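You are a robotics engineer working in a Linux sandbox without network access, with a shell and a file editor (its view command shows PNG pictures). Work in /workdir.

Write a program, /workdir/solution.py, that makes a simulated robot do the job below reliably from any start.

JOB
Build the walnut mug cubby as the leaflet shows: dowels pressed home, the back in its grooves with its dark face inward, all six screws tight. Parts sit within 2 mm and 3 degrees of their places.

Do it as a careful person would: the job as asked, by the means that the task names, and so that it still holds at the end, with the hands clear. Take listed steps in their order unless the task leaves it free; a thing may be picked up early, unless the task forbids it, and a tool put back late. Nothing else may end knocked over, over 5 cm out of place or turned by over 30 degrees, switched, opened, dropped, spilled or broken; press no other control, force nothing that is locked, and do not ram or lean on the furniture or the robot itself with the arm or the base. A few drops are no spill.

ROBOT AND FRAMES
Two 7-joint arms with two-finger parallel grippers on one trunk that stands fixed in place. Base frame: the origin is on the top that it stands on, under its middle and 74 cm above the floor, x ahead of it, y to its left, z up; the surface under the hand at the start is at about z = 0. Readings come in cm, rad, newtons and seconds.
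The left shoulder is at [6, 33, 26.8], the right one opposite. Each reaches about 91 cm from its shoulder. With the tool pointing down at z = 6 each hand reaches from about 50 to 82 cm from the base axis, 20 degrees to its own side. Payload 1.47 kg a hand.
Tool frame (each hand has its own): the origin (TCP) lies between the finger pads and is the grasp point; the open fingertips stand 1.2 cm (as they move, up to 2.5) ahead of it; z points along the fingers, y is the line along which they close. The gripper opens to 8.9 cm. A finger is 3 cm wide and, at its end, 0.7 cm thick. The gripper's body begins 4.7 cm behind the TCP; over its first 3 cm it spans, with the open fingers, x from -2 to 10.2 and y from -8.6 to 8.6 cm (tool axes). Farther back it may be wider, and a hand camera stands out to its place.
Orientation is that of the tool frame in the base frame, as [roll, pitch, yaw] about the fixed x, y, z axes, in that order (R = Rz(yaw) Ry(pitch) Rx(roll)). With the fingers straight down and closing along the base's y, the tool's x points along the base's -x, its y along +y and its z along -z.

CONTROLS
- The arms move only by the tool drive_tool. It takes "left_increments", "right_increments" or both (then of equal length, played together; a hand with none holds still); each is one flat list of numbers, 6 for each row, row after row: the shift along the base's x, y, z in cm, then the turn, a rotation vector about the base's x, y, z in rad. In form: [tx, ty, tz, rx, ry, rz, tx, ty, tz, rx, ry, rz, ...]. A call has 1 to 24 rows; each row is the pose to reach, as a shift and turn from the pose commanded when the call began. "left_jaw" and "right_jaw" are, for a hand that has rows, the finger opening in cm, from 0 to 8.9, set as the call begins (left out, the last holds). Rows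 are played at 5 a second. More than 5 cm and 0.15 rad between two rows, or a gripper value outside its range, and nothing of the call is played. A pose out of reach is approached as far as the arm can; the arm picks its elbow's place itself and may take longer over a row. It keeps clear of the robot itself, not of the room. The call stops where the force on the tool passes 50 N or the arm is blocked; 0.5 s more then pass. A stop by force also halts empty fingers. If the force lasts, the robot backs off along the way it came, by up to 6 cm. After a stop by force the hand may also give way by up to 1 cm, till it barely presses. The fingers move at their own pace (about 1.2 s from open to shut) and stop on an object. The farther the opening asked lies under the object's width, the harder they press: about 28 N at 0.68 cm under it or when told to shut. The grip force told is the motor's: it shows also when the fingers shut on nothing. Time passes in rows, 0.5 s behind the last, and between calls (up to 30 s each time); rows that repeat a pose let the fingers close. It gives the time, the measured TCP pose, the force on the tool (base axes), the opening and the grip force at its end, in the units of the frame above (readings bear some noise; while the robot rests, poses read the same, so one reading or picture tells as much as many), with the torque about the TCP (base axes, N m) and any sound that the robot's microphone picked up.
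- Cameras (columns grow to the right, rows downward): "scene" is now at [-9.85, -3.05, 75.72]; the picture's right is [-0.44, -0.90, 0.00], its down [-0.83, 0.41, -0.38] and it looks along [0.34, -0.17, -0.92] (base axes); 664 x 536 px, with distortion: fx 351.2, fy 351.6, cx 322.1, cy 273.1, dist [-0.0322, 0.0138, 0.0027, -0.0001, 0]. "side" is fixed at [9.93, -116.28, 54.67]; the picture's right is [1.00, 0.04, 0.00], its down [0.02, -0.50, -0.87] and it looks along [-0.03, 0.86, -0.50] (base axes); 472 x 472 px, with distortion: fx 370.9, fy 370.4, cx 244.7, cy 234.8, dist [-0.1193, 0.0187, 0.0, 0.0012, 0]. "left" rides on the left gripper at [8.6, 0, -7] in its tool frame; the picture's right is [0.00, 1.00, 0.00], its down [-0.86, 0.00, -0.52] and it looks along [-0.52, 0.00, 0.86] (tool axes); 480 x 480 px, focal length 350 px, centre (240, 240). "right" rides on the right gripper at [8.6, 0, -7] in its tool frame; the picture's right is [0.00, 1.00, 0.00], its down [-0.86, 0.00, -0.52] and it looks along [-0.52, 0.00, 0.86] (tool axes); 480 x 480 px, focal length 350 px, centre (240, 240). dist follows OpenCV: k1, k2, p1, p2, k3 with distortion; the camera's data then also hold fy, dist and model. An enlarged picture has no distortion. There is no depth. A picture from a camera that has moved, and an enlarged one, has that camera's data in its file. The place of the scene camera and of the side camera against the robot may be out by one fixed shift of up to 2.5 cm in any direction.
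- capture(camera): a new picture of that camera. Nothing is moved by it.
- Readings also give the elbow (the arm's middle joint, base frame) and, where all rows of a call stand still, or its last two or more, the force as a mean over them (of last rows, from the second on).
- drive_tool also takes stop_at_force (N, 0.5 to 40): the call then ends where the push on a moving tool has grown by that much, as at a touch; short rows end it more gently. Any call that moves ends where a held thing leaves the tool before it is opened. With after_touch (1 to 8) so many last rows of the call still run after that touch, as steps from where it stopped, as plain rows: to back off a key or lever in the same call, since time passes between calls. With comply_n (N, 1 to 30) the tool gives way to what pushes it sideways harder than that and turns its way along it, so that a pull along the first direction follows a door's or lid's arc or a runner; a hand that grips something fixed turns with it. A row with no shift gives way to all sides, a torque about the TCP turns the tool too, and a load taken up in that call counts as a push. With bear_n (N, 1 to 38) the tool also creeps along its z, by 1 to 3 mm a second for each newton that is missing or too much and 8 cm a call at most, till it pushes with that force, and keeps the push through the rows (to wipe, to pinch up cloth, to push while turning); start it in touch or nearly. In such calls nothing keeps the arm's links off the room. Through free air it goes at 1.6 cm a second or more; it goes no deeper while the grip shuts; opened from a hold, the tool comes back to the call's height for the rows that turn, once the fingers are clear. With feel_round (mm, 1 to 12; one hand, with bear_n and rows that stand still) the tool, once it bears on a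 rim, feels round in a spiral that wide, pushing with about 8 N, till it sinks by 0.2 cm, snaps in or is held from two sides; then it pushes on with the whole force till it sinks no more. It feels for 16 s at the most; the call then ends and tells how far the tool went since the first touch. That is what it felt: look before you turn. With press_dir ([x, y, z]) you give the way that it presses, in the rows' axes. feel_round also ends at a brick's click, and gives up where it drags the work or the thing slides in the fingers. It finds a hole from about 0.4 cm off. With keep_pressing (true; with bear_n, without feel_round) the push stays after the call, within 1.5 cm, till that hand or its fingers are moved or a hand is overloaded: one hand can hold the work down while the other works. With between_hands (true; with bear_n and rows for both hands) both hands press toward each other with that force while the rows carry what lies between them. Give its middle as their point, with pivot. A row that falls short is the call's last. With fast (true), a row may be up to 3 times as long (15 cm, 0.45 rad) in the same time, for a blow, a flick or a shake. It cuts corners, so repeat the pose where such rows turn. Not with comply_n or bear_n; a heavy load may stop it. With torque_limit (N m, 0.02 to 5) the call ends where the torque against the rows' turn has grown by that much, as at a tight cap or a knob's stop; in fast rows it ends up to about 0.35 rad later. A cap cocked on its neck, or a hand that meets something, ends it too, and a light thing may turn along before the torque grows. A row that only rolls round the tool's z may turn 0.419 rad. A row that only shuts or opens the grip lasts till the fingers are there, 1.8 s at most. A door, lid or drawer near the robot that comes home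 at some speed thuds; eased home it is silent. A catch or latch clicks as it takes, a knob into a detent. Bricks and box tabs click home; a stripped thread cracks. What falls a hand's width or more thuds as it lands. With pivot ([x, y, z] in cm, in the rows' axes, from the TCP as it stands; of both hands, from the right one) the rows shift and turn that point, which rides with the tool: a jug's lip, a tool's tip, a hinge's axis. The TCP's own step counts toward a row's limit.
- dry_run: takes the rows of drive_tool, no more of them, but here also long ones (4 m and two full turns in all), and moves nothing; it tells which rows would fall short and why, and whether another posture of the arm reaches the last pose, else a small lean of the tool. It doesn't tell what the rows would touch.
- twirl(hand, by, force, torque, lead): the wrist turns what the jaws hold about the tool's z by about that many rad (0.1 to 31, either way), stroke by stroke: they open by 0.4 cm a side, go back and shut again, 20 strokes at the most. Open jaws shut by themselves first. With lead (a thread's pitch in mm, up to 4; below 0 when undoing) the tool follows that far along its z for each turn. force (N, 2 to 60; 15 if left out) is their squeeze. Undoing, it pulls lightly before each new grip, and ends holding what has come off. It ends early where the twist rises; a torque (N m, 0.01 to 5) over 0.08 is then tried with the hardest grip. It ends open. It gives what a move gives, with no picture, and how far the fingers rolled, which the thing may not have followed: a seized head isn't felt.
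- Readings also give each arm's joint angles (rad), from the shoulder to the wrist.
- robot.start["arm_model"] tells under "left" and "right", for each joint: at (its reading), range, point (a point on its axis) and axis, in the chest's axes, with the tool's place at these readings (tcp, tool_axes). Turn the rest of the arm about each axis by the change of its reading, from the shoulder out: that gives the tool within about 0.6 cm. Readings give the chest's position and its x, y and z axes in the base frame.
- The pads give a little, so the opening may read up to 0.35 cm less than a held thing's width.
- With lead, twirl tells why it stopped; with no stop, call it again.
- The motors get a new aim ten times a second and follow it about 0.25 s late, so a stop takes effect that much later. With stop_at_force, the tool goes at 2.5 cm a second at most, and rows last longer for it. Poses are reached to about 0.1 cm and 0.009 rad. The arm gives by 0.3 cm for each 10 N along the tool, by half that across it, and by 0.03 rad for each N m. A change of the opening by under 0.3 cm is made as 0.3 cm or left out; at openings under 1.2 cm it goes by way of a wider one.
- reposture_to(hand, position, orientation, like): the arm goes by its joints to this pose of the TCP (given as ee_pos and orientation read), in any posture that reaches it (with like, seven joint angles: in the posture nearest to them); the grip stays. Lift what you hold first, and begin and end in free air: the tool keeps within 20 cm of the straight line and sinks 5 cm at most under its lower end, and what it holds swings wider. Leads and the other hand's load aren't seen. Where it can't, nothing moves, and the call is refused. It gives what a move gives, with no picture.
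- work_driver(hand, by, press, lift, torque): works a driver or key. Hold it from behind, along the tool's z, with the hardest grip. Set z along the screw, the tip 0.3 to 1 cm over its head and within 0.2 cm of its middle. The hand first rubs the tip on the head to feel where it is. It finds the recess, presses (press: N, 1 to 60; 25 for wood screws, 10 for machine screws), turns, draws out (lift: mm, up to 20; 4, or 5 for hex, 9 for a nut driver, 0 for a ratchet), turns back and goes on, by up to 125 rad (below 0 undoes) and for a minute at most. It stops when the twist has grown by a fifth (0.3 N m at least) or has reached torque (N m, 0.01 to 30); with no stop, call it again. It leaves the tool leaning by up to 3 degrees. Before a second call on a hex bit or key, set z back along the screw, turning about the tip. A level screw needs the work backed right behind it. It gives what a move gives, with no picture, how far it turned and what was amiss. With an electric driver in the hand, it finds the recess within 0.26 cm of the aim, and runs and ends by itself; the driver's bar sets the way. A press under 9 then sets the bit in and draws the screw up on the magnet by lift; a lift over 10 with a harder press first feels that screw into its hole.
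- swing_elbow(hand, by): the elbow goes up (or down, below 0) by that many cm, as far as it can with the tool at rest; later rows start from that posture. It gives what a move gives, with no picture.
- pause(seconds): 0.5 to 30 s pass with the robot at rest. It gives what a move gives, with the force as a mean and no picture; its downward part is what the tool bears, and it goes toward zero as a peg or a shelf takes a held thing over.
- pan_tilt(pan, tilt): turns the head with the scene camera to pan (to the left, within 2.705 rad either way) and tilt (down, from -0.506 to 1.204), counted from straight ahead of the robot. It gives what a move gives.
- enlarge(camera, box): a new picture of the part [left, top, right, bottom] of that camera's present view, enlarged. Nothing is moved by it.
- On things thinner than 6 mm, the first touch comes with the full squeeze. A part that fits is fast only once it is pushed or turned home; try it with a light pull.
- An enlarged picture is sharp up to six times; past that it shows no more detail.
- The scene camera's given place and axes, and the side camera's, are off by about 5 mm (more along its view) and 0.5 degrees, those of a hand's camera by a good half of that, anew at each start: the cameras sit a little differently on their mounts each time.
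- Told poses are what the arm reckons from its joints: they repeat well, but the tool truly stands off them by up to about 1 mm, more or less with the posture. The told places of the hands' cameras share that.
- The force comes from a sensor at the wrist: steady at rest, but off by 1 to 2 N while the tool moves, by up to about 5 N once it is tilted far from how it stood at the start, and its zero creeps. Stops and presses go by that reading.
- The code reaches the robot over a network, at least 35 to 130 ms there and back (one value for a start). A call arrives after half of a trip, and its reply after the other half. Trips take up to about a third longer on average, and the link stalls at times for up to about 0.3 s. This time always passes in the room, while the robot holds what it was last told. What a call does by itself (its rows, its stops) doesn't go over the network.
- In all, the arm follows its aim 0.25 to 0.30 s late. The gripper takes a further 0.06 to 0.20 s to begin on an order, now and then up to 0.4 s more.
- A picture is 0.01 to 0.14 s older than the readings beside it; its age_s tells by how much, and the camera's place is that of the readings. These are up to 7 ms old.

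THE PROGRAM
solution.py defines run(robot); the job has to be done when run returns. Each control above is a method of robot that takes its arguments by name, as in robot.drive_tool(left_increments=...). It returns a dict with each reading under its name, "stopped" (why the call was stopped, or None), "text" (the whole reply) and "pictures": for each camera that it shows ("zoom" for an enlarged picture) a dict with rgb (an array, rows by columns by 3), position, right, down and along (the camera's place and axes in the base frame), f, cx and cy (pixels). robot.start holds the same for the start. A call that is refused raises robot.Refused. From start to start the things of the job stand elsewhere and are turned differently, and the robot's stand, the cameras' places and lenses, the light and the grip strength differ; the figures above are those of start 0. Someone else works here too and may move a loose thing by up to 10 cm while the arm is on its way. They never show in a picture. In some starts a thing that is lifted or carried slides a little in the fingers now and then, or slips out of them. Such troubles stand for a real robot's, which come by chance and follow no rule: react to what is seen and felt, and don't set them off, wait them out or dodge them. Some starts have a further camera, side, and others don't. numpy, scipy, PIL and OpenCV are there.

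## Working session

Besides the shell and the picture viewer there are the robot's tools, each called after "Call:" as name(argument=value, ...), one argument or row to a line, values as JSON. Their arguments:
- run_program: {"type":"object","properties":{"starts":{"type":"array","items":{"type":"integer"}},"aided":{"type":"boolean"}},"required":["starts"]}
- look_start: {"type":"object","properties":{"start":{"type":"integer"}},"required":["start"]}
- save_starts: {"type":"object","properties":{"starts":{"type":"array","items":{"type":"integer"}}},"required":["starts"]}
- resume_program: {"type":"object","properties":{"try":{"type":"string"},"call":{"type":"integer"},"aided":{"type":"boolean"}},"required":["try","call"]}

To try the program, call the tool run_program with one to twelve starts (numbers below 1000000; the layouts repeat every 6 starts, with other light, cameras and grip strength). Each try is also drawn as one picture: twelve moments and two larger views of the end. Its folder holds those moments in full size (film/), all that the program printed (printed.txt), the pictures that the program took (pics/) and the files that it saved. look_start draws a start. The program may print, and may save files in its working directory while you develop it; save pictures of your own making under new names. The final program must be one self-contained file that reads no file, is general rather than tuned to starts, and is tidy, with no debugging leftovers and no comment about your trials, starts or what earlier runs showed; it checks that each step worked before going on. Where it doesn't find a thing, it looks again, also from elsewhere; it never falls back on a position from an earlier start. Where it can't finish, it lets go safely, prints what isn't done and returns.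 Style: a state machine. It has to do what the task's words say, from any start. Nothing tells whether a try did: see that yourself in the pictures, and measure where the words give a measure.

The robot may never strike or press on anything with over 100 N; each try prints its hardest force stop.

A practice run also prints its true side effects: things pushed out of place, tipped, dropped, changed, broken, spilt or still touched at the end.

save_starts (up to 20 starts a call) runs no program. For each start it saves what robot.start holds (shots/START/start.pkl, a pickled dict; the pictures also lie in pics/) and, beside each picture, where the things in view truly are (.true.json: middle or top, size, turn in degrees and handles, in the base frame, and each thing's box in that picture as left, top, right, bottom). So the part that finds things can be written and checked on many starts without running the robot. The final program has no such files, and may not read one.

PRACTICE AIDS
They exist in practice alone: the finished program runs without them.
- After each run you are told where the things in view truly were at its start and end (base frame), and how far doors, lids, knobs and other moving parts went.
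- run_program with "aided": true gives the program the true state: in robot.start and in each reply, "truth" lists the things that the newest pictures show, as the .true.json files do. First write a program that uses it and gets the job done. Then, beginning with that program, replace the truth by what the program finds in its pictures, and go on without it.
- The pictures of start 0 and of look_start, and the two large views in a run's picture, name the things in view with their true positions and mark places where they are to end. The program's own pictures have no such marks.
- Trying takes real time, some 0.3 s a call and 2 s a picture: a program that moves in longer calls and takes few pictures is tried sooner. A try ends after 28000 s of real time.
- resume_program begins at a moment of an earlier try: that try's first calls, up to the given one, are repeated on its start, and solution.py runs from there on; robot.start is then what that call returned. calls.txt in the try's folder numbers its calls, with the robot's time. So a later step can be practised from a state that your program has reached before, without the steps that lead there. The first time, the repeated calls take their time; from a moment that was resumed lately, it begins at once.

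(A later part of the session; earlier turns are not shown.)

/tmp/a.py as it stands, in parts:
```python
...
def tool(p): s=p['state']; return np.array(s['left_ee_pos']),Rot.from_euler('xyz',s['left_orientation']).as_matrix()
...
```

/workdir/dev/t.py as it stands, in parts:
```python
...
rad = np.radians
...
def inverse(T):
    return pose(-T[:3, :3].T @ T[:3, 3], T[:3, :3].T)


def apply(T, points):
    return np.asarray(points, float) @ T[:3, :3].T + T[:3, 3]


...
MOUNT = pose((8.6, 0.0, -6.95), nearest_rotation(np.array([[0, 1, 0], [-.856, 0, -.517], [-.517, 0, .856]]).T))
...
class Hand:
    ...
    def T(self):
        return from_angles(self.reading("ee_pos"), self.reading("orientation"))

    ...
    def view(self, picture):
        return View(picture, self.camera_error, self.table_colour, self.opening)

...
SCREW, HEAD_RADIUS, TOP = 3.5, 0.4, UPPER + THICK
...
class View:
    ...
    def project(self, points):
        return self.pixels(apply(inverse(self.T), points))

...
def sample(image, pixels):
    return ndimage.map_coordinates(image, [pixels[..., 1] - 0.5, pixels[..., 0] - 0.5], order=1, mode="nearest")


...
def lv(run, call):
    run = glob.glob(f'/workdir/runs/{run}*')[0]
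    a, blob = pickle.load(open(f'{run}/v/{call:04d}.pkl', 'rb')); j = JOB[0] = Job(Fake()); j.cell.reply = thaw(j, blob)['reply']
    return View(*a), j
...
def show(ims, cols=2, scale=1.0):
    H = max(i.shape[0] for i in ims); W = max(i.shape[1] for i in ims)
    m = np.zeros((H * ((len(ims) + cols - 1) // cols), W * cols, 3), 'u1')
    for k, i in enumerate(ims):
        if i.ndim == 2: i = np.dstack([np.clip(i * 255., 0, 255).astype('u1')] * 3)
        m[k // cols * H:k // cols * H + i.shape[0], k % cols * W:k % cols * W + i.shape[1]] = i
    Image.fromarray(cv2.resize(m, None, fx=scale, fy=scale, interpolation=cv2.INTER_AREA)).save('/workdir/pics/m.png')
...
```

```bash
cd /workdir/dev; cat t.sh; cat t3.py | head -60; echo ------; cat t4.py | head -60; echo -----; cat t.py | head -50; grep -n "STATE\|shank\|worked\|bit at\|STOP\|head\|bit off" /workdir/runs/066_start31/log.txt | sed -n '/fetch_driver/,$p' | cut -c1-200 | head -70
```

```text
#!/bin/bash
cd /workdir/dev; cat a_core.py kit.py b_vision.py c_table.py d_job.py model.py xp.py off.py "${1:-t2.py}" > t.py; shift; python3 t.py "$@"
import time
def fake_travel(h):
    def tp(goal):
        t=time.time(); way=h.path(np.array(goal),(4,2.5)); dist=sum(np.abs(b-a).max() for a,b in zip(way,way[1:]))
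        tw=0
        if h.held:
            for a,b in zip(way,way[1:]):
                for q in np.linspace(a,b,12):
                    T=h.arm.forward(q); tw=max(tw,abs(np.cross(h.held[0][:3,3],T[:3,:3].T@-Z)[1])*8*np.prod(h.held[1])*6.1e-5)
        print('     way',h.name,len(way),'%.1f rad'%dist,'%.1fs'%(time.time()-t),'twist %.2f'%tw); put(h,q=np.array(goal))
    return tp
for k in range(6):
    j=layout(k); m=j.main; f=j.far; side=m.side; print('layout',k)
    for h in j.cell.hands: h.take_posture=fake_travel(h)
    try:
        j.part='top'; j.racked=[]; j.note('rack'); m.carry(inverse(RACK_GRIP['top']),HALF['top'])
        G=j.place['rack']@in_rack('top')@RACK_GRIP['top']; m.carry(); put(m,shifted(G,7.2*Z)); m.carry(inverse(RACK_GRIP['top']),HALF['top'])
        grip = aimed((-7.1, -9.3 * side, 0), (np.cos(rad(55)), side * np.sin(rad(55)), 0), -X)
        holds=[T @ inverse(m.held[0]) for T in [flat(38, 0, rad(55) * side, 44), flat(36, 8 * side, rad(60) * side, 44)]]
        hold = holds[m.choose([[T, drawn_back(T, 8)] for T in holds])]; m.travel(hold,drawn_back(hold,8))
        T=m.T@m.held[0]@grip; f.travel(shifted(drawn_back(T, 8), 7 * Z), drawn_back(T, 8), T)
        put(f,q=f.arm.solve(T,[f.q],30)[0][0]); f.carry(inverse(grip),HALF['top']); m.carry(); put(m,q=m.arm.solve(drawn_back(m.T,8),[m.q],30)[0][0])
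        j.turn_top(); home=j.top_at(0,0,0)
        print('   cost',f.rate([j.top_at(-2.5, -3 * side, 4), j.top_at(0, 0, 2), home, *j.way_out(home)]))
        f.travel(j.top_at(-2.5, -3 * side, 4), j.top_at(0, 0, 2), home, *j.way_out(home))
        j.watch(m, (0, -1, UPPER), [((4, 2, 55), X), ((4, 4, 55), Y)])
        f.carry(); j.add_part('top'); put(f,q=f.arm.solve(j.way_out(home)[-1],[f.q],40)[0][0]); j.park(f)
        for eyes in ([((22, 10, 45), X)], [((0, 25, 48), Y), ((4, 25, 48), X)]): j.watch(m,(0,0,15),eyes)
    except Trouble as e: print('TROUBLE',e)
------
def fake_travel(h):
    def tp(goal):
        way=h.path(np.array(goal),(4,2.5)); print('  ',h.name,len(way),np.round(goal,2)); put(h,q=np.array(goal))
    return tp
for k in (0,1,2,3,4,5):
    j=JOB[0]=Job(Fake(k)); c=j.cell; c.reply=dict(c.reply); left,right=c.hands; print(k)
    c.boxes["unseen"] = [(pose((45, 0, 10)), (30, 100, 10)), (pose((50, 0, 13.5)), (25, 100, 13.5))]
    for h in c.hands:
        h.take_posture=fake_travel(h); put(h,q=h.arm.solve(shifted(h.T,(40-h.T[2,3])*Z),[h.q],20)[0][0])
    for x, step in ((30, 0), (38, 14), (24, -14))[:3 if k==0 else 1]:
        for hand, y in ((left, 66), (right, -2), (right, -34), (right, -66), (left, 34)):
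            y = np.clip(y + step, -70, 70)
            hand.travel(viewpoint((x, y, 60), (x, y, 0), X))
-----
"""Builds the walnut mug cubby: dowels, sides, divider, back, top and six screws, in the leaflet's order.

Lengths are in cm, angles in rad, forces in N. A pose is a 4 x 4 matrix in the base frame.
"""
from collections import Counter

import cv2
import numpy as np
from scipy import ndimage
from scipy.optimize import least_squares

X, Y, Z = np.eye(3)
rad = np.radians


class Trouble(Exception):
    """A step did not work out."""


class Lost(Trouble):
    """A thing has left the fingers."""


class Astray(Trouble):
    """The bottom doesn't lie where it can be worked on."""


# ---------------------------------------------------------------- poses

def unit(v):
    v = np.asarray(v, float)
    return v / np.linalg.norm(v)


def turn(vector):
    return cv2.Rodrigues(np.array(vector, float))[0]


def turn_vector(R):
    skew = np.array([R[2, 1] - R[1, 2], R[0, 2] - R[2, 0], R[1, 0] - R[0, 1]]) / 2
    sine, cosine = np.linalg.norm(skew), (np.trace(R) - 1) / 2
    if sine < 1e-4:
        return skew if cosine > 0 else cv2.Rodrigues(np.array(R, float))[0].ravel()
    return skew / sine * np.arctan2(sine, cosine)


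def nearest_rotation(M):
    U, _, V = np.linalg.svd(M)
    return U @ V

266:[740 1285] STATE fetch_driver top [-4.8 16.2 21.5] real 949
269:[752 1304] STATE lift_driver top [-4.8 16.2 21.5] real 958
271:[756 1309] bit at (0.15 -0.04 18.72 | 0.00 0.00 0.00)
272:[756 1309] STATE fetch_screw top [-4.8 16.2 21.5] real 962
277:[768 1326] bit at (0.23 -0.03 18.69 | -0.02 0.26 -0.00)
279:[772 1370] worked None bit at [ 8.465 -4.051  5.969] yaw -2.8 [ 1.426 -0.333  0.075  2.321  0.016  1.162 -1.307]
281:[775 1373] bit at (0.25 -0.03 18.62 | -0.02 0.34 0.00)
282:[777 1374] shank 0.331
283:[777 1374] STATE drive_screw top [-4.8 16.2 21.5] real 1018
286:[787 1390] bit at (0.34 -0.01 18.99 | -0.11 0.61 -0.00)
287:[789 1391] shank 0.122
289:[792 1393] STOP work_driver the bit has left its recess [ 0.1 -0.8 -3.5] [-0.4 -0.3  0.6]
290:[792 1456] worked the bit has left its recess bit at [21.373 40.499 25.095] yaw 0.049 [-0.377 -0.901 -0.014  2.098 -0.03   1.948 -0.347]
291:[793 1457] STATE check_screw top [-4.8 16.2 21.5] real 1108
293:[795 1458] bit at (0.27 -0.08 18.96 | 0.14 0.40 0.00)
294:[797 1460] shank -0.00543
303:[797 1460] head None ended 3.63
306:[802 1464] bit at (0.30 -0.07 18.93 | 0.09 0.51 0.00)
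315:[804 1465] STATE fetch_screw top [-4.8 16.2 21.5] real 1123
317:[806 1466] bit at (0.32 -0.07 18.92 | 0.09 0.56 0.00)
318:[808 1467] shank -0.00433
321:[816 1480] bit at (0.36 -0.11 18.90 | 0.22 0.68 0.00)
323:[821 1483] STOP work_driver nothing hangs on the bit [ 0.4 -0.7 -3.6] [ 0.4 -0.5  0.3]
324:[821 1562] worked nothing hangs on the bit bit at [ 7.611 -6.907  7.512] yaw -2.81 [ 0.944 -0.316  0.511  2.217  0.169  1.203 -1.431]
326:[824 1565] bit at (0.22 -0.06 19.21 | 0.05 0.24 0.00)
327:[826 1566] shank 0.000819
328:[826 1566] STATE fetch_screw top [-4.8 16.2 21.5] real 1212
330:[828 1567] bit at (0.13 -0.01 19.27 | -0.10 -0.04 0.00)
331:[830 1569] shank -0.00202
334:[836 1576] bit at (0.18 0.01 19.26 | -0.15 0.11 0.00)
336:[840 1608] worked None bit at [ 11.072 -10.679   6.252] yaw -1.65 [ 0.766 -0.204  0.639  2.143  0.138  1.14  -0.312]
338:[843 1611] bit at (0.31 0.03 19.22 | -0.21 0.53 0.00)
339:[845 1612] shank -0.00532
340:[845 1612] STATE return_driver top [-4.8 16.2 21.5] real 1252
343:[851 1621] bit at (0.14 -0.02 19.67 | -0.07 0.01 0.00)
345:[856 1625] bit at (0.05 -0.05 19.76 | 0.02 -0.27 0.00)
349:[863 1632] STATE return_driver top [-4.8 16.2 21.5] real 1271
352:[869 1636] bit at (-0.03 -0.06 19.80 | 0.04 -0.51 0.00)
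354:[874 1640] bit at (-0.01 -0.07 19.79 | 0.09 -0.47 0.00)
358:[879 1645] STATE return_driver top [-4.8 16.2 21.5] real 1285
361:[885 1650] bit at (-0.04 -0.05 19.82 | 0.04 -0.55 0.00)
363:[892 1656] bit at (-0.01 -0.07 19.80 | 0.07 -0.46 0.00)
367:[898 1662] STATE return_driver top [-4.8 16.2 21.5] real 1302
370:[904 1667] bit at (-0.04 -0.06 19.82 | 0.05 -0.54 0.00)
372:[910 1671] bit at (-0.01 -0.07 19.80 | 0.09 -0.47 0.00)
376:[915 1676] STATE return_driver top [-4.8 16.2 21.5] real 1316
379:[921 1681] bit at (-0.03 -0.06 19.81 | 0.06 -0.53 0.00)
381:[926 1685] bit at (-0.01 -0.07 19.78 | 0.10 -0.45 0.00)
385:[932 1691] STATE return_driver top [-4.8 16.2 21.5] real 1329
388:[938 1696] bit at (-0.04 -0.06 19.82 | 0.07 -0.55 0.00)
390:[943 1700] bit at (-0.02 -0.07 19.79 | 0.09 -0.48 0.00)
394:[948 1705] STATE return_driver top [-4.8 16.2 21.5] real 1343
397:[954 1710] bit at (-0.04 -0.06 19.82 | 0.07 -0.56 0.00)
399:[959 1714] bit at (-0.02 -0.08 19.79 | 0.11 -0.48 0.00)
403:[968 1727] STOP drive_tool stopped in row 1 (left hand): the held thing left the tool; the commanded pose is now the measured one [ 0.3 -0.8 -0.3] [-0.2 -0.6  0.5]
```

```bash
cd /workdir/dev; cat > t2.py <<'EOF'
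import re
def log(*a): pass
S=[]
for f in sorted(glob.glob('/workdir/runs/06[56]*/log.txt')):
    run=f.split('/')[3]; st=''
    for l in open(f):
        if 'STATE' in l: st=l.split()[3]
        m=re.match(r'\[(\d+) \d+\] shank (\S+)',l)
        if m: S.append((run,int(m.group(1)),st,float(m.group(2))))
print(len(S)); pickle.dump(S,open('/tmp/shanks.pkl','wb'))
S=[s for s in S if s[0].startswith('066')]
print(len(S), np.histogram([s[3] for s in S],[-1,-.02,.02,.05,.1,.2,1])[0])
rng=np.random.default_rng(0); ims=[]
pos=[s for s in S if s[3]>.05]; neg=[s for s in S if s[3]<=.05]
pick=[pos[k] for k in rng.choice(len(pos),14,False)]+[neg[k] for k in rng.choice(len(neg),3,False)]+[s for s in S if (s[0][-2:],s[1]) in (('31',845),('30',1112),('31',789),('36',933))]
for run,c,st,val in pick:
    v,j=lv(run,c); T=v.tool@j.bit
    p=v.project(apply(T,(0,0,1.0))); sc=v.f/apply(inverse(v.T),T[:3,3])[2]
    r=2.2*sc; M=np.array([[130/r,0,100-p[0]*130/r],[0,130/r,130-p[1]*130/r]])
    im=cv2.warpAffine(np.asarray(v.picture['rgb']),M,(200,260),flags=cv2.INTER_CUBIC)
    cv2.putText(im,'%s %d %.2f'%(run[-2:],c,val),(2,12),0,.4,(255,255,0)); cv2.putText(im,'%s %.0f'%(st,sc),(2,255),0,.4,(255,255,0)); ims.append(im)
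show(ims,7)
EOF
./t.sh t2.py
```

```text
307
167 [16 48  2 11 59 31]
```

View /workdir/pics/m.png

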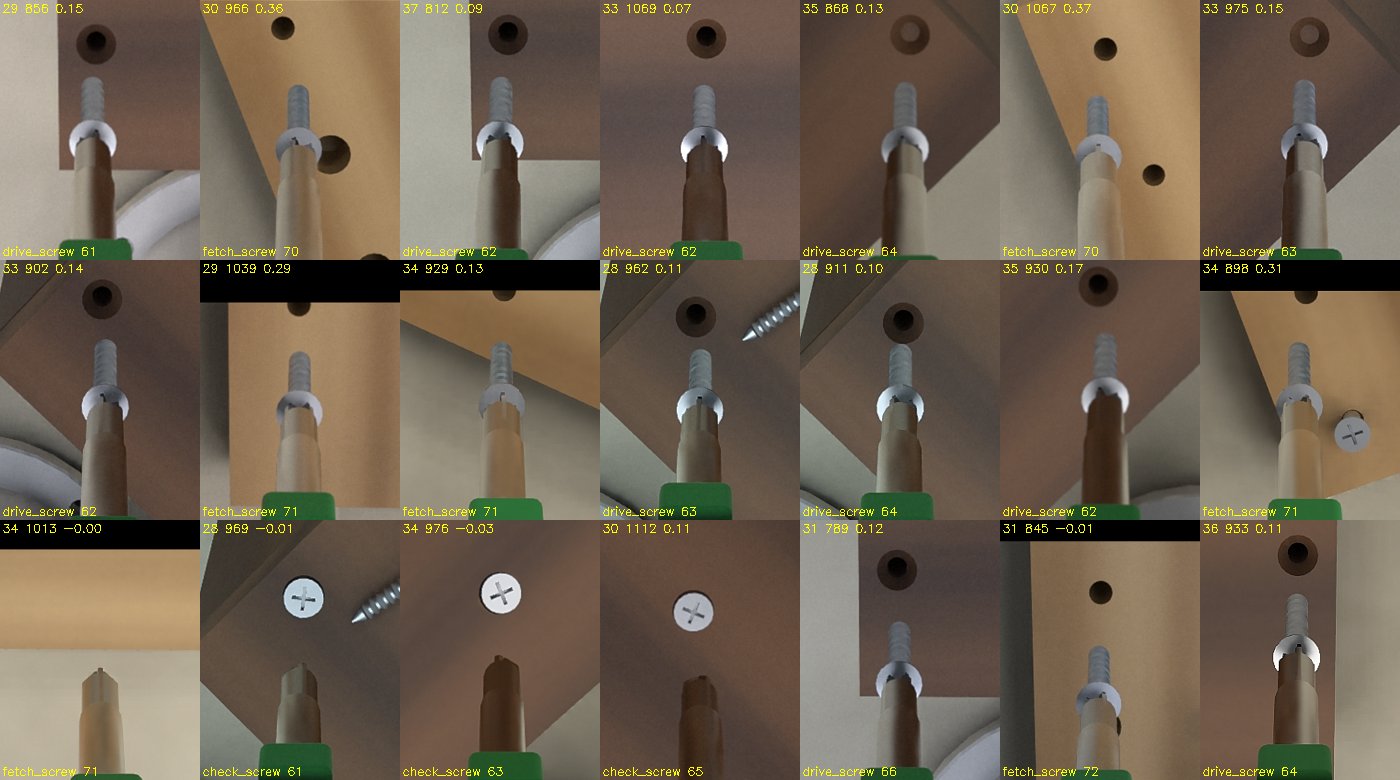

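```bash
cd /workdir/dev; cat > t2.py <<'EOF'
def log(*a): pass
def hanging_screw(view, bit):
    """How far beside the bit's pose a screw is seen to hang, by the rim of its head and the sides of its shank; or None."""
    grid = np.mgrid[-0.7:0.7:0.025, -0.5:0.5:0.025, 0:1].reshape(3, -1).T
    colours, scores = np.log(view.rgb + 12).transpose(2, 0, 1), []
    for side in (-1, 1):
        rim = np.array([(-np.cos(a), side * np.sin(a), 0) for a in rad(np.arange(50, 106, 11))])
        shank = np.array([(0, side * 0.2, z) for z in np.linspace(1, 2.6, 6)])
        for points, out in ((HEAD_RADIUS * rim - RECESS * Z, rim), (shank, side * Y)):
            pixels = [view.project(apply(view.tool @ bit, grid[:, None] + points + d * out)) for d in (-0.05, 0.05, 0.15)]
            inner, outer, beyond = (np.array([sample(colour, p) for colour in colours]) for p in pixels)
            step, calm = (np.linalg.norm(outer - other, axis=0) for other in (inner, beyond))
            scores.append(((step - calm) / (step + calm + 0.1)).mean(1))
    best = np.argmax(np.sum(scores, 0))
    return grid[best], np.array(scores)[:,best]
RECESS=.25
S=pickle.load(open('/tmp/shanks.pkl','rb')); R=[]
import time
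for run,c,st,val in S:
    v,j=lv(run,c); t=time.time(); bit=j.bit if hasattr(j,'bit_error') else j.driver
    off,sc=hanging_screw(v,bit); R.append((run,c,st,val,off,sc,bit))
print(time.time()-t); pickle.dump(R,open('/tmp/R.pkl','wb'))
pos=np.array([r[5].min() for r in R if r[3]>.05]); neg=np.array([r[5].min() for r in R if r[3]<=.05])
print(np.sort(pos)[:20].round(2), np.median(pos)); print(np.sort(neg)[-20:].round(2))
pos=np.array([r[5].mean() for r in R if r[3]>.05]); neg=np.array([r[5].mean() for r in R if r[3]<=.05])
print(np.sort(pos)[:20].round(2), np.median(pos)); print(np.sort(neg)[-20:].round(2))
EOF
time ./t.sh t2.py
```

```text
Traceback (most recent call last):
  File "/workdir/dev/t.py", line 2139, in <module>
    v,j=lv(run,c); t=time.time(); bit=j.bit if hasattr(j,'bit_error') else j.driver
                                      ^^^^^
  File "/workdir/dev/t.py", line 1798, in bit
    return shifted(self.driver, self.bit_error)
  File "/workdir/dev/t.py", line 79, in shifted
    return pose(T[:3, 3] + by, T[:3, :3])
                ~^^^^^^^
TypeError: 'NoneType' object is not subscriptable

real	0m1.271s
user	0m1.178s
sys	0m0.270s
```

```bash
cd /workdir/dev; python3 - <<'EOF'
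s=open('t2.py').read()
s=s.replace("bit=j.bit if hasattr(j,'bit_error') else j.driver","bit=j.bit if run.startswith('066') else j.__dict__.get('bit')")
open('t2.py','w').write(s)
EOF
time ./t.sh t2.py
```

```text
0.05402636528015137
[0.07 0.08 0.12 0.14 0.16 0.19 0.2  0.21 0.22 0.29 0.32 0.35 0.35 0.38 0.39 0.4  0.4  0.41 0.41 0.41] 0.6565785
[0.18 0.18 0.18 0.18 0.19 0.2  0.2  0.21 0.21 0.21 0.22 0.22 0.22 0.23 0.24 0.26 0.27 0.29 0.31 0.53]
[0.26 0.3  0.49 0.49 0.51 0.52 0.52 0.53 0.53 0.53 0.54 0.54 0.55 0.55 0.56 0.57 0.57 0.57 0.57 0.57] 0.7336894
[0.33 0.34 0.34 0.34 0.34 0.35 0.35 0.35 0.36 0.36 0.36 0.36 0.38 0.38 0.39 0.39 0.4  0.4  0.43 0.66]
real	0m31.414s
user	0m29.905s
sys	0m0.978s
```

```bash
cd /workdir/dev; cat > t3.py <<'EOF'
R=pickle.load(open('/tmp/R.pkl','rb')); ims=[]
pos=sorted([r for r in R if r[3]>.05],key=lambda r:r[5].min())[:14]; neg=sorted([r for r in R if r[3]<=.05],key=lambda r:-r[5].min())[:7]
for run,c,st,val,off,s,bit in pos+neg:
    v,j=lv(run,c); T=v.tool@bit
    p=v.project(apply(T,(0,0,1.0))); sc=v.f/apply(inverse(v.T),T[:3,3])[2]
    r=2.2*sc; M=np.array([[130/r,0,100-p[0]*130/r],[0,130/r,130-p[1]*130/r]])
    im=cv2.warpAffine(np.asarray(v.picture['rgb']),M,(200,260),flags=cv2.INTER_CUBIC)
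    P=[(-.4*np.cos(a),.4*np.sin(a),-.25) for a in rad([-100,-75,-50,50,75,100])]+[(0,y,z) for y in(-.2,.2) for z in (1,2.6)]
    for q in v.project(apply(T,np.array(P)+off))@M[:,:2].T+M[:,2]: cv2.circle(im,(int(q[0]),int(q[1])),1,(255,0,0),-1)
    cv2.putText(im,'%s %d %.2f'%(run[-2:],c,val),(2,12),0,.4,(255,255,0)); cv2.putText(im,'%.2f %.2f %.2f %.2f'%tuple(s),(2,255),0,.4,(255,255,0)); ims.append(im)
show(ims,7)
EOF
./t.sh t3.py
```

```text
(no output)
```

View /workdir/pics/m.png

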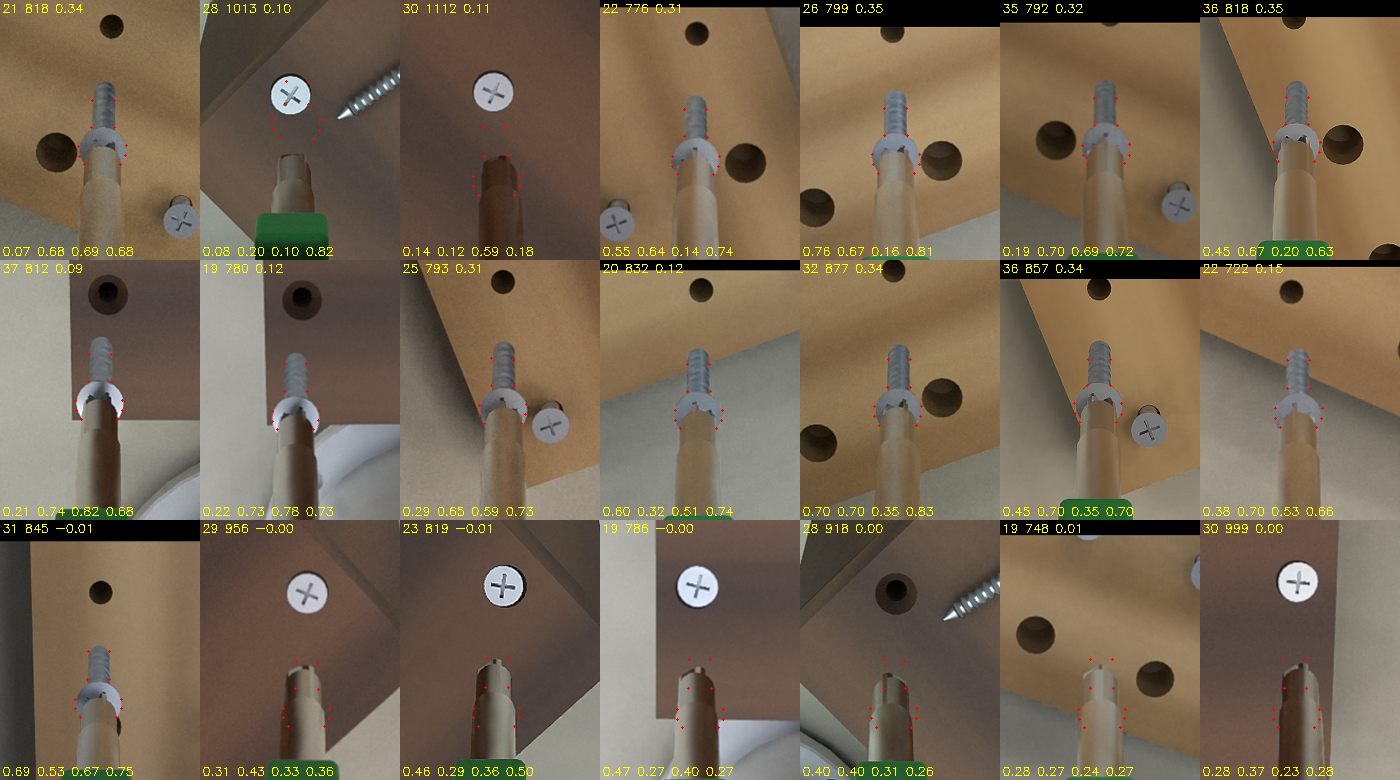

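```bash
cd /workdir/dev; cat > t2.py <<'EOF'
def log(*a): pass
def hs(view, bit, angles, k, soft, d=.05):
    grid = np.mgrid[-0.7:0.7:0.025, -0.5:0.5:0.025, 0:1].reshape(3, -1).T
    colours, scores = np.log(view.rgb + 12).transpose(2, 0, 1), []
    for side in (-1, 1):
        rim = np.array([(-np.cos(a), side * np.sin(a), 0) for a in rad(angles)])
        shank = np.array([(0, side * 0.2, z) for z in np.linspace(1, 2.6, 6)])
        for points, out in ((HEAD_RADIUS * rim - RECESS * Z, rim), (shank, side * Y)):
            pixels = [view.project(apply(view.tool @ bit, grid[:, None] + points + e * out)) for e in (-d, d, 3*d)]
            inner, outer, beyond = (np.array([sample(colour, p) for colour in colours]) for p in pixels)
            step, calm = (np.linalg.norm(outer - other, axis=0) for other in (inner, beyond))
            scores.append((step / (step + k*calm + soft)).mean(1))
    scores=np.array(scores); tot=scores.mean(0)
    best = np.argmax(tot); w=np.maximum(tot-tot[best]+.03,0)*(np.linalg.norm(grid-grid[best],axis=1)<.2)
    return w@grid/w.sum(), scores[:,best]
RECESS=.25
S=pickle.load(open('/tmp/shanks.pkl','rb'))
fix={('28',1013):0,('30',1112):0,('31',845):1}
V=[]
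for run,c,st,val in S:
    v,j=lv(run,c); bit=j.bit if run.startswith('066') else j.__dict__.get('bit'); V.append((v,bit,fix.get((run[-2:],c),val>.05)))
for angles,k,soft,d in ((np.arange(35,106,10),1,.1,.05),(np.arange(35,106,10),0,.15,.05),(np.arange(35,106,10),1,.1,.035),(np.arange(35,106,10),.5,.2,.035),(np.arange(35,126,10),1,.1,.035)):
    R=[hs(v,bit,angles,k,soft,d) for v,bit,_ in V]; lab=np.array([x[2] for x in V],bool); sc=np.array([r[1] for r in R])
    out=[]
    for m in (sc.mean(1),sc.min(1),sc[:,[1,3]].mean(1),np.minimum(sc[:,[1,3]].mean(1),sc[:,[0,2]].mean(1))): out.append('%.2f/%.2f'%(m[lab].min(),m[~lab].max()))
    D=[]
    for i in range(len(S)-1):
        if S[i][2]=='fetch_screw' and S[i+1][2]=='drive_screw' and lab[i] and lab[i+1] and S[i][0]==S[i+1][0]:
            p=[V[n][0].pixels(apply(inverse(MOUNT),apply(V[n][1],R[n][0]-.25*Z)))*0+ (lambda q:q[:2]/q[2]*27)(apply(inverse(MOUNT),apply(V[n][1],R[n][0]-.25*Z))) for n in (i,i+1)]
            D.append(p[1]-p[0])
    D=np.array(D); print(angles[[0,-1]],k,soft,d,out,np.percentile(np.abs(D),[50,80,95],axis=0).T.round(3).tolist())
EOF
time ./t.sh t2.py
```

```text
[ 35 105] 1 0.1 0.05 ['0.58/0.59', '0.40/0.47', '0.54/0.83', '0.53/0.52'] [[0.005, 0.009, 0.021], [0.018, 0.035, 0.082]]
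[ 35 105] 0 0.15 0.05 ['0.57/0.75', '0.44/0.71', '0.55/0.82', '0.51/0.71'] [[0.008, 0.016, 0.025], [0.019, 0.038, 0.102]]
[ 35 105] 1 0.1 0.035 ['0.54/0.61', '0.41/0.58', '0.51/0.76', '0.50/0.60'] [[0.007, 0.011, 0.02], [0.018, 0.032, 0.068]]
[ 35 105] 0.5 0.2 0.035 ['0.44/0.58', '0.34/0.54', '0.43/0.72', '0.39/0.57'] [[0.006, 0.01, 0.02], [0.019, 0.032, 0.071]]
[ 35 125] 1 0.1 0.035 ['0.55/0.63', '0.44/0.58', '0.52/0.76', '0.47/0.60'] [[0.006, 0.011, 0.02], [0.007, 0.013, 0.058]]
real	1m48.890s
user	1m40.539s
sys	0m8.513s
```

```bash
cd /workdir/dev; cat > t2.py <<'EOF'
def log(*a): pass
def hs(view, bit, angles, soft, d, mode):
    grid = np.mgrid[-0.7:0.7:0.025, -0.5:0.5:0.025, 0:1].reshape(3, -1).T
    warm, scores = {0:view.red+view.yellow,1:view.yellow,2:-view.unyellow/view.grey,3:view.red+view.yellow-.3*np.log(view.grey)}[mode], []
    rim = np.array([(-np.cos(a), side * np.sin(a), 0) for a in rad(angles) for side in (-1,1)])
    sides = np.array([(0, side, 0) for side in (-1,1) for z in range(6)])
    for points, out in ((HEAD_RADIUS * rim - RECESS * Z, rim), (0.2*sides+np.outer(np.tile(np.linspace(1,2.6,6),2),Z), sides)):
        inner,outer = [sample(warm,view.project(apply(view.tool @ bit, grid[:, None] + points + e * out))) for e in (-d, d)]
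        step=outer-inner
        scores.append((step/(np.abs(step)+soft)).mean(1))
    scores=np.array(scores); tot=scores.mean(0)
    best = np.argmax(tot); w=np.maximum(tot-tot[best]+.03,0)*(np.linalg.norm(grid-grid[best],axis=1)<.2)
    return w@grid/w.sum(), scores[:,best]
RECESS=.25
S=pickle.load(open('/tmp/shanks.pkl','rb'))
fix={('28',1013):0,('30',1112):0,('31',845):1}
V=[]
for run,c,st,val in S:
    v,j=lv(run,c); bit=j.bit if run.startswith('066') else j.__dict__.get('bit'); V.append((v,bit,fix.get((run[-2:],c),val>.05)))
for soft,d,mode in ((.1,.05,0),(.05,.05,1),(.05,.05,2),(.1,.05,3),(.2,.05,0),(.1,.07,0)):
    angles=np.arange(35,126,10)
    R=[hs(v,bit,angles,soft,d,mode) for v,bit,_ in V]; lab=np.array([x[2] for x in V],bool); sc=np.array([r[1] for r in R])
    out=[]
    for m in (sc.mean(1),sc.min(1),sc[:,0],sc[:,1]): out.append('%.2f/%.2f'%(m[lab].min(),m[~lab].max()))
    D=[]
    for i in range(len(S)-1):
        if S[i][2]=='fetch_screw' and S[i+1][2]=='drive_screw' and lab[i] and lab[i+1] and S[i][0]==S[i+1][0]:
            p=[(lambda q:q[:2]/q[2]*27)(apply(inverse(MOUNT),apply(V[n][1],R[n][0]-.25*Z))) for n in (i,i+1)]
            D.append(p[1]-p[0])
    D=np.array(D); print(soft,d,mode,out,np.percentile(np.abs(D),[50,80,95],axis=0).T.round(3).tolist())
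    m=sc.min(1); print('   ',[(S[i][0][-2:],S[i][1],sc[i].round(2).tolist()) for i in list(np.where(lab)[0][np.argsort(m[lab])[:3]])+list(np.where(~lab)[0][np.argsort(-m[~lab])[:3]])])
EOF
time ./t.sh t2.py
```

```text
0.1 0.05 0 ['0.38/0.47', '0.31/0.40', '0.31/0.42', '0.39/0.69'] [[0.005, 0.011, 0.02], [0.018, 0.029, 0.076]]
    [('23', 836, [0.3100000023841858, 0.6800000071525574]), ('19', 831, [0.3100000023841858, 0.7200000286102295]), ('37', 911, [0.3199999928474426, 0.6800000071525574]), ('20', 957, [0.4000000059604645, 0.4099999964237213]), ('20', 955, [0.41999998688697815, 0.4000000059604645]), ('23', 819, [0.3400000035762787, 0.3100000023841858])]
0.05 0.05 1 ['0.48/0.42', '0.35/0.40', '0.35/0.44', '0.55/0.63'] [[0.005, 0.01, 0.02], [0.019, 0.03, 0.07]]
    [('19', 831, [0.3499999940395355, 0.7599999904632568]), ('23', 836, [0.36000001430511475, 0.7400000095367432]), ('32', 1039, [0.36000001430511475, 0.6800000071525574]), ('20', 957, [0.4300000071525574, 0.4000000059604645]), ('20', 955, [0.4399999976158142, 0.38999998569488525]), ('25', 952, [0.3199999928474426, 0.41999998688697815])]
0.05 0.05 2 ['0.48/0.40', '0.36/0.38', '0.36/0.41', '0.55/0.60'] [[0.005, 0.01, 0.019], [0.019, 0.027, 0.068]]
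    [('19', 831, [0.36, 0.76]), ('23', 836, [0.36, 0.74]), ('32', 1039, [0.37, 0.68]), ('20', 957, [0.4, 0.38]), ('20', 955, [0.41, 0.38]), ('25', 952, [0.3, 0.42])]
0.1 0.05 3 ['0.29/0.52', '0.15/0.38', '0.15/0.45', '0.26/0.74'] [[0.007, 0.013, 0.095], [0.022, 0.055, 0.257]]
    [('33', 1060, [0.15000000596046448, 0.5400000214576721]), ('25', 890, [0.1599999964237213, 0.7400000095367432]), ('22', 847, [0.18000000715255737, 0.7099999785423279]), ('23', 819, [0.3799999952316284, 0.4300000071525574]), ('34', 914, [0.3499999940395355, 0.6899999976158142]), ('20', 955, [0.3400000035762787, 0.4399999976158142])]
0.2 0.05 0 ['0.27/0.35', '0.22/0.27', '0.22/0.27', '0.27/0.55'] [[0.004, 0.008, 0.018], [0.016, 0.034, 0.077]]
    [('20', 832, [0.2199999988079071, 0.5]), ('23', 836, [0.2199999988079071, 0.5299999713897705]), ('19', 831, [0.23000000417232513, 0.5799999833106995]), ('20', 955, [0.27000001072883606, 0.28999999165534973]), ('20', 957, [0.25, 0.30000001192092896]), ('28', 984, [0.2199999988079071, 0.23999999463558197])]
0.1 0.07 0 ['0.43/0.54', '0.26/0.53', '0.26/0.55', '0.52/0.66'] [[0.008, 0.02, 0.033], [0.03, 0.056, 0.149]]
    [('32', 1039, [0.25999999046325684, 0.7200000286102295]), ('23', 836, [0.27000001072883606, 0.7200000286102295]), ('37', 911, [0.28999999165534973, 0.7099999785423279]), ('20', 957, [0.550000011920929, 0.5299999713897705]), ('20', 955, [0.550000011920929, 0.5099999904632568]), ('34', 914, [0.3700000047683716, 0.6100000143051147])]
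real	1m16.153s
user	1m6.028s
sys	0m9.791s
```

```bash
cd /workdir/dev; cat > t2.py <<'EOF'
def log(*a): pass
def hs(view, bit, xr, zs, d=.04):
    grid = np.mgrid[-xr:xr:0.025, -0.4:0.4:0.025, 0:1].reshape(3, -1).T
    colours = np.log(view.rgb + 12).transpose(2, 0, 1)
    rim = np.array([(-np.cos(a), side * np.sin(a), 0) for a in rad(np.arange(35,126,10)) for side in (-1,1)])
    sides = np.array([(0, side, 0) for side in (-1,1) for z in zs]); scores=[]
    for points, out in ((HEAD_RADIUS * rim - RECESS * Z, rim), (0.2*sides+np.outer(np.tile(zs,2),Z), sides)):
        pixels = [view.project(apply(view.tool @ bit, grid[:, None] + points + e * out)) for e in (-d, d, 3*d)]
        inner, outer, beyond = (np.array([sample(colour, p) for colour in colours]) for p in pixels)
        step, calm = (np.linalg.norm(outer - other, axis=0) for other in (inner, beyond))
        scores.append((step / (step + calm + .1)).mean(1))
    tot=np.mean(scores,0); best = np.argmax(tot); w=np.maximum(tot-tot[best]+.03,0)*(np.linalg.norm(grid-grid[best],axis=1)<.2)
    off=w@grid/w.sum()
    line = np.outer(np.linspace(1.0, 3.0, 12), Z)+off
    ac = lambda im: np.array([sample(im, view.project(apply(view.tool @ bit, line + y * Y))) for y in (-0.35, -0.1, 0, 0.1, 0.35)])
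    y,r=ac(view.yellow),ac(view.red)
    blue=y[[0,4]].mean(0)-y[1:4].mean(0)
    return off, np.r_[np.array(scores)[:,best], np.median(blue), np.percentile(blue,25), np.percentile(y[1:4].mean(0),75), np.percentile(r[1:4].mean(0),75)]
RECESS=.25
S=pickle.load(open('/tmp/shanks.pkl','rb'))
fix={('28',1013):0,('30',1112):0,('31',845):1}
V=[]
for run,c,st,val in S:
    v,j=lv(run,c); bit=j.bit if run.startswith('066') else j.__dict__.get('bit'); V.append((v,bit,fix.get((run[-2:],c),val>.05)))
for xr,zs in ((.6,np.linspace(1,2.6,6)),(.6,np.linspace(1.4,2.9,6)),(.45,np.linspace(1.4,2.9,6))):
    R=[hs(v,bit,xr,zs) for v,bit,_ in V]; lab=np.array([x[2] for x in V],bool); sc=np.array([r[1] for r in R]); off=np.array([r[0] for r in R])
    print(xr,zs[[0,-1]]); print('  pos',np.percentile(sc[lab],[0,2,50,98,100],axis=0).T.round(2).tolist()); print('  neg',np.percentile(sc[~lab],[0,2,50,98,100],axis=0).T.round(2).tolist())
    print('  off',np.percentile(off[lab],[0,5,50,95,100],axis=0).T.round(2).tolist())
    neg=np.where(~lab&(sc[:,3]>0.0)&(sc[:,:2].mean(1)>.4))[0]; print([(S[i][0][-2:],S[i][1],sc[i].round(2).tolist()) for i in neg])
EOF
time ./t.sh t2.py
```

```text
0.6 [1.  2.6]
  pos [[0.49, 0.55, 0.73, 0.82, 0.85], [0.53, 0.59, 0.74, 0.85, 0.86], [0.07, 0.07, 0.18, 0.36, 0.38], [0.07, 0.07, 0.16, 0.35, 0.37], [-0.12, -0.11, -0.09, -0.05, -0.05], [-0.08, -0.08, -0.05, -0.01, -0.0]]
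  neg [[0.12, 0.14, 0.42, 0.66, 0.69], [0.14, 0.18, 0.38, 0.71, 0.76], [-0.22, -0.15, -0.0, 0.12, 0.14], [-0.27, -0.23, -0.01, 0.11, 0.13], [-0.12, -0.12, 0.08, 0.3, 0.32], [-0.05, -0.05, 0.17, 0.31, 0.31]]
  off [[-0.56, -0.13, 0.01, 0.18, 0.36], [-0.13, -0.08, 0.0, 0.1, 0.15], [0.0, 0.0, 0.0, 0.0, 0.0]]
[('20', 846, [0.6600000262260437, 0.23999999463558197, 0.009999999776482582, 0.0, 0.07000000029802322, 0.17000000178813934]), ('20', 917, [0.1599999964237213, 0.7099999785423279, 0.07000000029802322, 0.07000000029802322, -0.11999999731779099, -0.05000000074505806]), ('20', 955, [0.5299999713897705, 0.3199999928474426, 0.14000000059604645, 0.12999999523162842, 0.03999999910593033, 0.009999999776482582]), ('20', 957, [0.5199999809265137, 0.3499999940395355, 0.12999999523162842, 0.11999999731779099, 0.05000000074505806, 0.019999999552965164]), ('20', 980, [0.17000000178813934, 0.6800000071525574, 0.10000000149011612, 0.09000000357627869, -0.10999999940395355, -0.05000000074505806]), ('21', 891, [0.20000000298023224, 0.6299999952316284, 0.10000000149011612, 0.09000000357627869, -0.10000000149011612, -0.03999999910593033]), ('26', 897, [0.3499999940395355, 0.44999998807907104, 0.10999999940395355, 0.10000000149011612, 0.07999999821186066, 0.05000000074505806]), ('26', 899, [0.4000000059604645, 0.46000000834465027, 0.10999999940395355, 0.05999999865889549, 0.05999999865889549, 0.05000000074505806]), ('28', 998, [0.17000000178813934, 0.6700000166893005, 0.07999999821186066, 0.07999999821186066, -0.11999999731779099, -0.05000000074505806]), ('28', 1013, [0.1899999976158142, 0.6399999856948853, 0.07999999821186066, 0.07999999821186066, -0.11999999731779099, -0.05000000074505806]), ('29', 987, [0.18000000715255737, 0.6700000166893005, 0.07999999821186066, 0.07000000029802322, -0.10999999940395355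, -0.05000000074505806]), ('29', 1055, [0.18000000715255737, 0.6299999952316284, 0.10000000149011612, 0.09000000357627869, -0.10999999940395355, -0.05000000074505806]), ('30', 983, [0.30000001192092896, 0.7099999785423279, 0.05000000074505806, 0.03999999910593033, -0.09000000357627869, -0.029999999329447746]), ('33', 1012, [0.17000000178813934, 0.6800000071525574, 0.07000000029802322, 0.05999999865889549, -0.10000000149011612, -0.03999999910593033]), ('34', 914, [0.30000001192092896, 0.6600000262260437, 0.03999999910593033, 0.009999999776482582, 0.05999999865889549, 0.12999999523162842]), ('36', 875, [0.5299999713897705, 0.36000001430511475, 0.009999999776482582, 0.009999999776482582, 0.07999999821186066, 0.14000000059604645])]
0.6 [1.4 2.9]
  pos [[0.51, 0.54, 0.73, 0.83, 0.85], [0.54, 0.59, 0.74, 0.85, 0.86], [0.07, 0.08, 0.18, 0.36, 0.38], [0.06, 0.07, 0.16, 0.35, 0.37], [-0.12, -0.11, -0.09, -0.06, -0.05], [-0.08, -0.08, -0.05, -0.01, 0.0]]
  neg [[0.12, 0.12, 0.37, 0.65, 0.68], [0.12, 0.17, 0.37, 0.76, 0.81], [-0.22, -0.14, 0.0, 0.11, 0.14], [-0.27, -0.22, -0.0, 0.11, 0.13], [-0.13, -0.12, 0.07, 0.3, 0.32], [-0.05, -0.05, 0.15, 0.31, 0.31]]
  off [[-0.59, -0.14, 0.0, 0.17, 0.35], [-0.14, -0.08, 0.0, 0.1, 0.15], [0.0, 0.0, 0.0, 0.0, 0.0]]
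[('20', 846, [0.5799999833106995, 0.28999999165534973, 0.009999999776482582, 0.0, 0.07000000029802322, 0.17000000178813934]), ('20', 895, [0.12999999523162842, 0.8100000023841858, 0.10000000149011612, 0.10000000149011612, -0.10999999940395355, -0.05000000074505806]), ('20', 917, [0.15000000596046448, 0.7400000095367432, 0.07000000029802322, 0.07000000029802322, -0.11999999731779099, -0.05000000074505806]), ('20', 940, [0.14000000059604645, 0.75, 0.05999999865889549, 0.05000000074505806, -0.10999999940395355, -0.05000000074505806]), ('20', 955, [0.5299999713897705, 0.30000001192092896, 0.14000000059604645, 0.12999999523162842, 0.03999999910593033, 0.009999999776482582]), ('20', 957, [0.1899999976158142, 0.6600000262260437, 0.10000000149011612, 0.10000000149011612, -0.029999999329447746, 0.019999999552965164]), ('20', 980, [0.15000000596046448, 0.6899999976158142, 0.10000000149011612, 0.09000000357627869, -0.10999999940395355, -0.05000000074505806]), ('21', 891, [0.20000000298023224, 0.6600000262260437, 0.10000000149011612, 0.09000000357627869, -0.10000000149011612, -0.03999999910593033]), ('21', 914, [0.20000000298023224, 0.6299999952316284, 0.07000000029802322, 0.05000000074505806, -0.05999999865889549, 0.029999999329447746]), ('21', 940, [0.23000000417232513, 0.6499999761581421, 0.09000000357627869, 0.07999999821186066, -0.10000000149011612, -0.03999999910593033]), ('21', 963, [0.23000000417232513, 0.6899999976158142, 0.09000000357627869, 0.07999999821186066, -0.10000000149011612, -0.03999999910593033]), ('22', 788, [0.1599999964237213, 0.7300000190734863, 0.10999999940395355, 0.09000000357627869, -0.10999999940395355, -0.029999999329447746]), ('23', 905, [0.11999999731779099, 0.7099999785423279, 0.10000000149011612, 0.10000000149011612, -0.10999999940395355, -0.03999999910593033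]), ('26', 886, [0.18000000715255737, 0.6399999856948853, 0.07999999821186066, 0.07000000029802322, -0.11999999731779099, -0.05000000074505806]), ('26', 897, [0.5, 0.3499999940395355, 0.07999999821186066, 0.07999999821186066, 0.07999999821186066, 0.05999999865889549]), ('26', 899, [0.25, 0.6200000047683716, 0.12999999523162842, 0.12999999523162842, -0.03999999910593033, 0.009999999776482582]), ('28', 969, [0.17000000178813934, 0.7099999785423279, 0.07000000029802322, 0.07000000029802322, -0.11999999731779099, -0.05000000074505806]), ('28', 998, [0.1599999964237213, 0.6600000262260437, 0.07999999821186066, 0.07999999821186066, -0.11999999731779099, -0.05000000074505806]), ('28', 1013, [0.17000000178813934, 0.6700000166893005, 0.07999999821186066, 0.07999999821186066, -0.11999999731779099, -0.05000000074505806]), ('29', 987, [0.1899999976158142, 0.75, 0.07999999821186066, 0.07000000029802322, -0.10999999940395355, -0.05000000074505806]), ('29', 1018, [0.17000000178813934, 0.6299999952316284, 0.09000000357627869, 0.09000000357627869, -0.10999999940395355, -0.05000000074505806]), ('29', 1055, [0.18000000715255737, 0.6399999856948853, 0.10000000149011612, 0.09000000357627869, -0.11999999731779099, -0.05000000074505806]), ('30', 881, [0.1599999964237213, 0.6700000166893005, 0.05999999865889549, 0.05999999865889549, -0.09000000357627869, 0.0]), ('30', 983, [0.30000001192092896, 0.7699999809265137, 0.05000000074505806, 0.03999999910593033, -0.09000000357627869, -0.029999999329447746]), ('30', 1098, [0.27000001072883606, 0.5400000214576721, 0.10000000149011612, 0.09000000357627869, -0.09000000357627869, 0.009999999776482582]), ('32', 926, [0.4699999988079071, 0.44999998807907104, 0.029999999329447746, 0.0, 0.07999999821186066, 0.18000000715255737]), ('32', 956, [0.1899999976158142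, 0.6399999856948853, 0.07999999821186066, 0.07000000029802322, -0.10999999940395355, -0.029999999329447746]), ('32', 987, [0.23999999463558197, 0.6200000047683716, 0.09000000357627869, 0.09000000357627869, -0.10999999940395355, -0.05000000074505806]), ('33', 1012, [0.1899999976158142, 0.7699999809265137, 0.07000000029802322, 0.05999999865889549, -0.10000000149011612, -0.03999999910593033]), ('34', 914, [0.5699999928474426, 0.33000001311302185, 0.029999999329447746, 0.009999999776482582, 0.05999999865889549, 0.10999999940395355]), ('36', 875, [0.5299999713897705, 0.3100000023841858, 0.019999999552965164, 0.009999999776482582, 0.07999999821186066, 0.14000000059604645]), ('37', 896, [0.14000000059604645, 0.7099999785423279, 0.10999999940395355, 0.10000000149011612, -0.09000000357627869, -0.009999999776482582])]
0.45 [1.4 2.9]
  pos [[0.51, 0.53, 0.73, 0.83, 0.85], [0.54, 0.59, 0.74, 0.85, 0.86], [0.07, 0.08, 0.18, 0.36, 0.38], [0.06, 0.07, 0.16, 0.35, 0.37], [-0.12, -0.11, -0.09, -0.05, -0.05], [-0.08, -0.08, -0.05, -0.01, 0.0]]
  neg [[0.12, 0.13, 0.41, 0.63, 0.68], [0.06, 0.11, 0.28, 0.67, 0.77], [-0.15, -0.07, 0.0, 0.11, 0.14], [-0.23, -0.2, -0.0, 0.1, 0.11], [-0.12, -0.12, 0.06, 0.26, 0.31], [-0.05, -0.05, 0.16, 0.28, 0.31]]
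  off [[-0.45, -0.14, 0.0, 0.17, 0.35], [-0.14, -0.08, 0.0, 0.1, 0.15], [0.0, 0.0, 0.0, 0.0, 0.0]]
[('20', 917, [0.1599999964237213, 0.7300000190734863, 0.10000000149011612, 0.09000000357627869, -0.11999999731779099, -0.05000000074505806]), ('21', 940, [0.2199999988079071, 0.6100000143051147, 0.09000000357627869, 0.07000000029802322, -0.019999999552965164, 0.05999999865889549]), ('28', 998, [0.1599999964237213, 0.6600000262260437, 0.07999999821186066, 0.07000000029802322, -0.11999999731779099, -0.05000000074505806]), ('28', 1013, [0.17000000178813934, 0.6700000166893005, 0.07999999821186066, 0.07999999821186066, -0.11999999731779099, -0.05000000074505806]), ('29', 987, [0.20000000298023224, 0.6600000262260437, 0.07000000029802322, 0.07000000029802322, -0.10000000149011612, -0.03999999910593033]), ('30', 983, [0.30000001192092896, 0.7699999809265137, 0.05000000074505806, 0.03999999910593033, -0.09000000357627869, -0.029999999329447746]), ('30', 1098, [0.27000001072883606, 0.5400000214576721, 0.10000000149011612, 0.09000000357627869, -0.09000000357627869, 0.009999999776482582]), ('33', 1012, [0.15000000596046448, 0.6600000262260437, 0.09000000357627869, 0.07000000029802322, -0.05000000074505806, 0.029999999329447746])]
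real	0m58.224s
user	0m50.889s
sys	0m7.428s
```

```bash
cd /workdir/runs; cat 06[56]*/log.txt | grep "worked" | sed 's/^\[[0-9 ]*\] //; s/bit at.*//' | sort | uniq -c; grep -h -A0 "work_driver" 066_start29/calls.txt | head -4 | cut -c1-400; grep -h "ended" 066*/log.txt | awk '{print $4, $6}' | sort | awk '{printf "%s/%s ", $1, $2}'; echo; grep -n "worked" 066_start28/log.txt | cut -c1-160
```

```text
     91 worked None 
      1 worked it turns freely and follows no thread 
      5 worked nothing hangs on the bit 
      4 worked the bit climbs out: the screw is home, or wants a harder push 
      2 worked the bit has found no recess 
      3 worked the bit has left its recess 
     89 worked the driver has come to a stand: the screw is home, or wants a harder push 
      5 worked the force on the tool passed its limit at 50 N (the readings are from after the stop); the commanded pose is now the measured one 
      3 worked the twist has grown 
839 1499.2 s work_driver
--
858 1561.1 s work_driver
--
0/0.0453 0/0.0622 0/0.0912 0/0.126 0/0.15 0/0.162 0/0.191 0/0.206 0/0.207 0/0.207 0/0.208 0/0.217 0/0.222 0/0.231 0/0.236 0/0.237 0/0.239 0/0.24 0/0.241 0/0.241 0/0.243 0/0.245 0/0.248 0/0.248 0/0.261 0/0.264 0/0.271 0/0.275 0/0.283 0/0.287 0/0.296 0/0.299 0/0.301 0/0.317 0/0.317 0/0.319 0/0.319 0/0.329 0/0.382 0/0.394 0/0.397 0/0.404 0/0.431 0.3/0.00823 0.3/0.168 0.3/0.258 0.3/0.285 0.3/0.29 0.3/0.313 0.3/0.387 1.5/0.416 None/0.391 None/3.63 
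305:[890 1554] worked None bit at [ 9.496 -7.119  6.049] yaw -2.98 [ 0.995 -0.25   0.464  2.225  0.106  1.15  -1.578]
331:[913 1636] worked the force on the tool passed its limit at 50 N (the readings are from after the stop); the commanded pose is now the measured one bit at [
366:[941 1701] worked None bit at [10.126 -4.15   6.141] yaw -2.18 [ 1.208 -0.384  0.223  2.358  0.103  1.131 -0.808]
391:[964 1754] worked the driver has come to a stand: the screw is home, or wants a harder push bit at [22.636 40.809 21.887] yaw 0.815 [-0.265 -0.976 -0.056  2
417:[978 1791] worked the driver has come to a stand: the screw is home, or wants a harder push bit at [22.795 40.916 21.754] yaw 0.836 [-0.281 -1.004 -0.051  2
443:[993 1828] worked the driver has come to a stand: the screw is home, or wants a harder push bit at [22.82 41.   21.69] yaw 0.829 [-0.286 -1.068 -0.054  2.29
469:[1008 1867] worked the driver has come to a stand: the screw is home, or wants a harder push bit at [22.99  41.237 21.716] yaw 0.815 [-0.288 -1.086 -0.026  
515:[1092 2000] worked None bit at [ 11.538 -10.828   5.99 ] yaw -2.96 [ 1.292 -0.099  0.148  2.101  0.021  1.141 -1.536]
```

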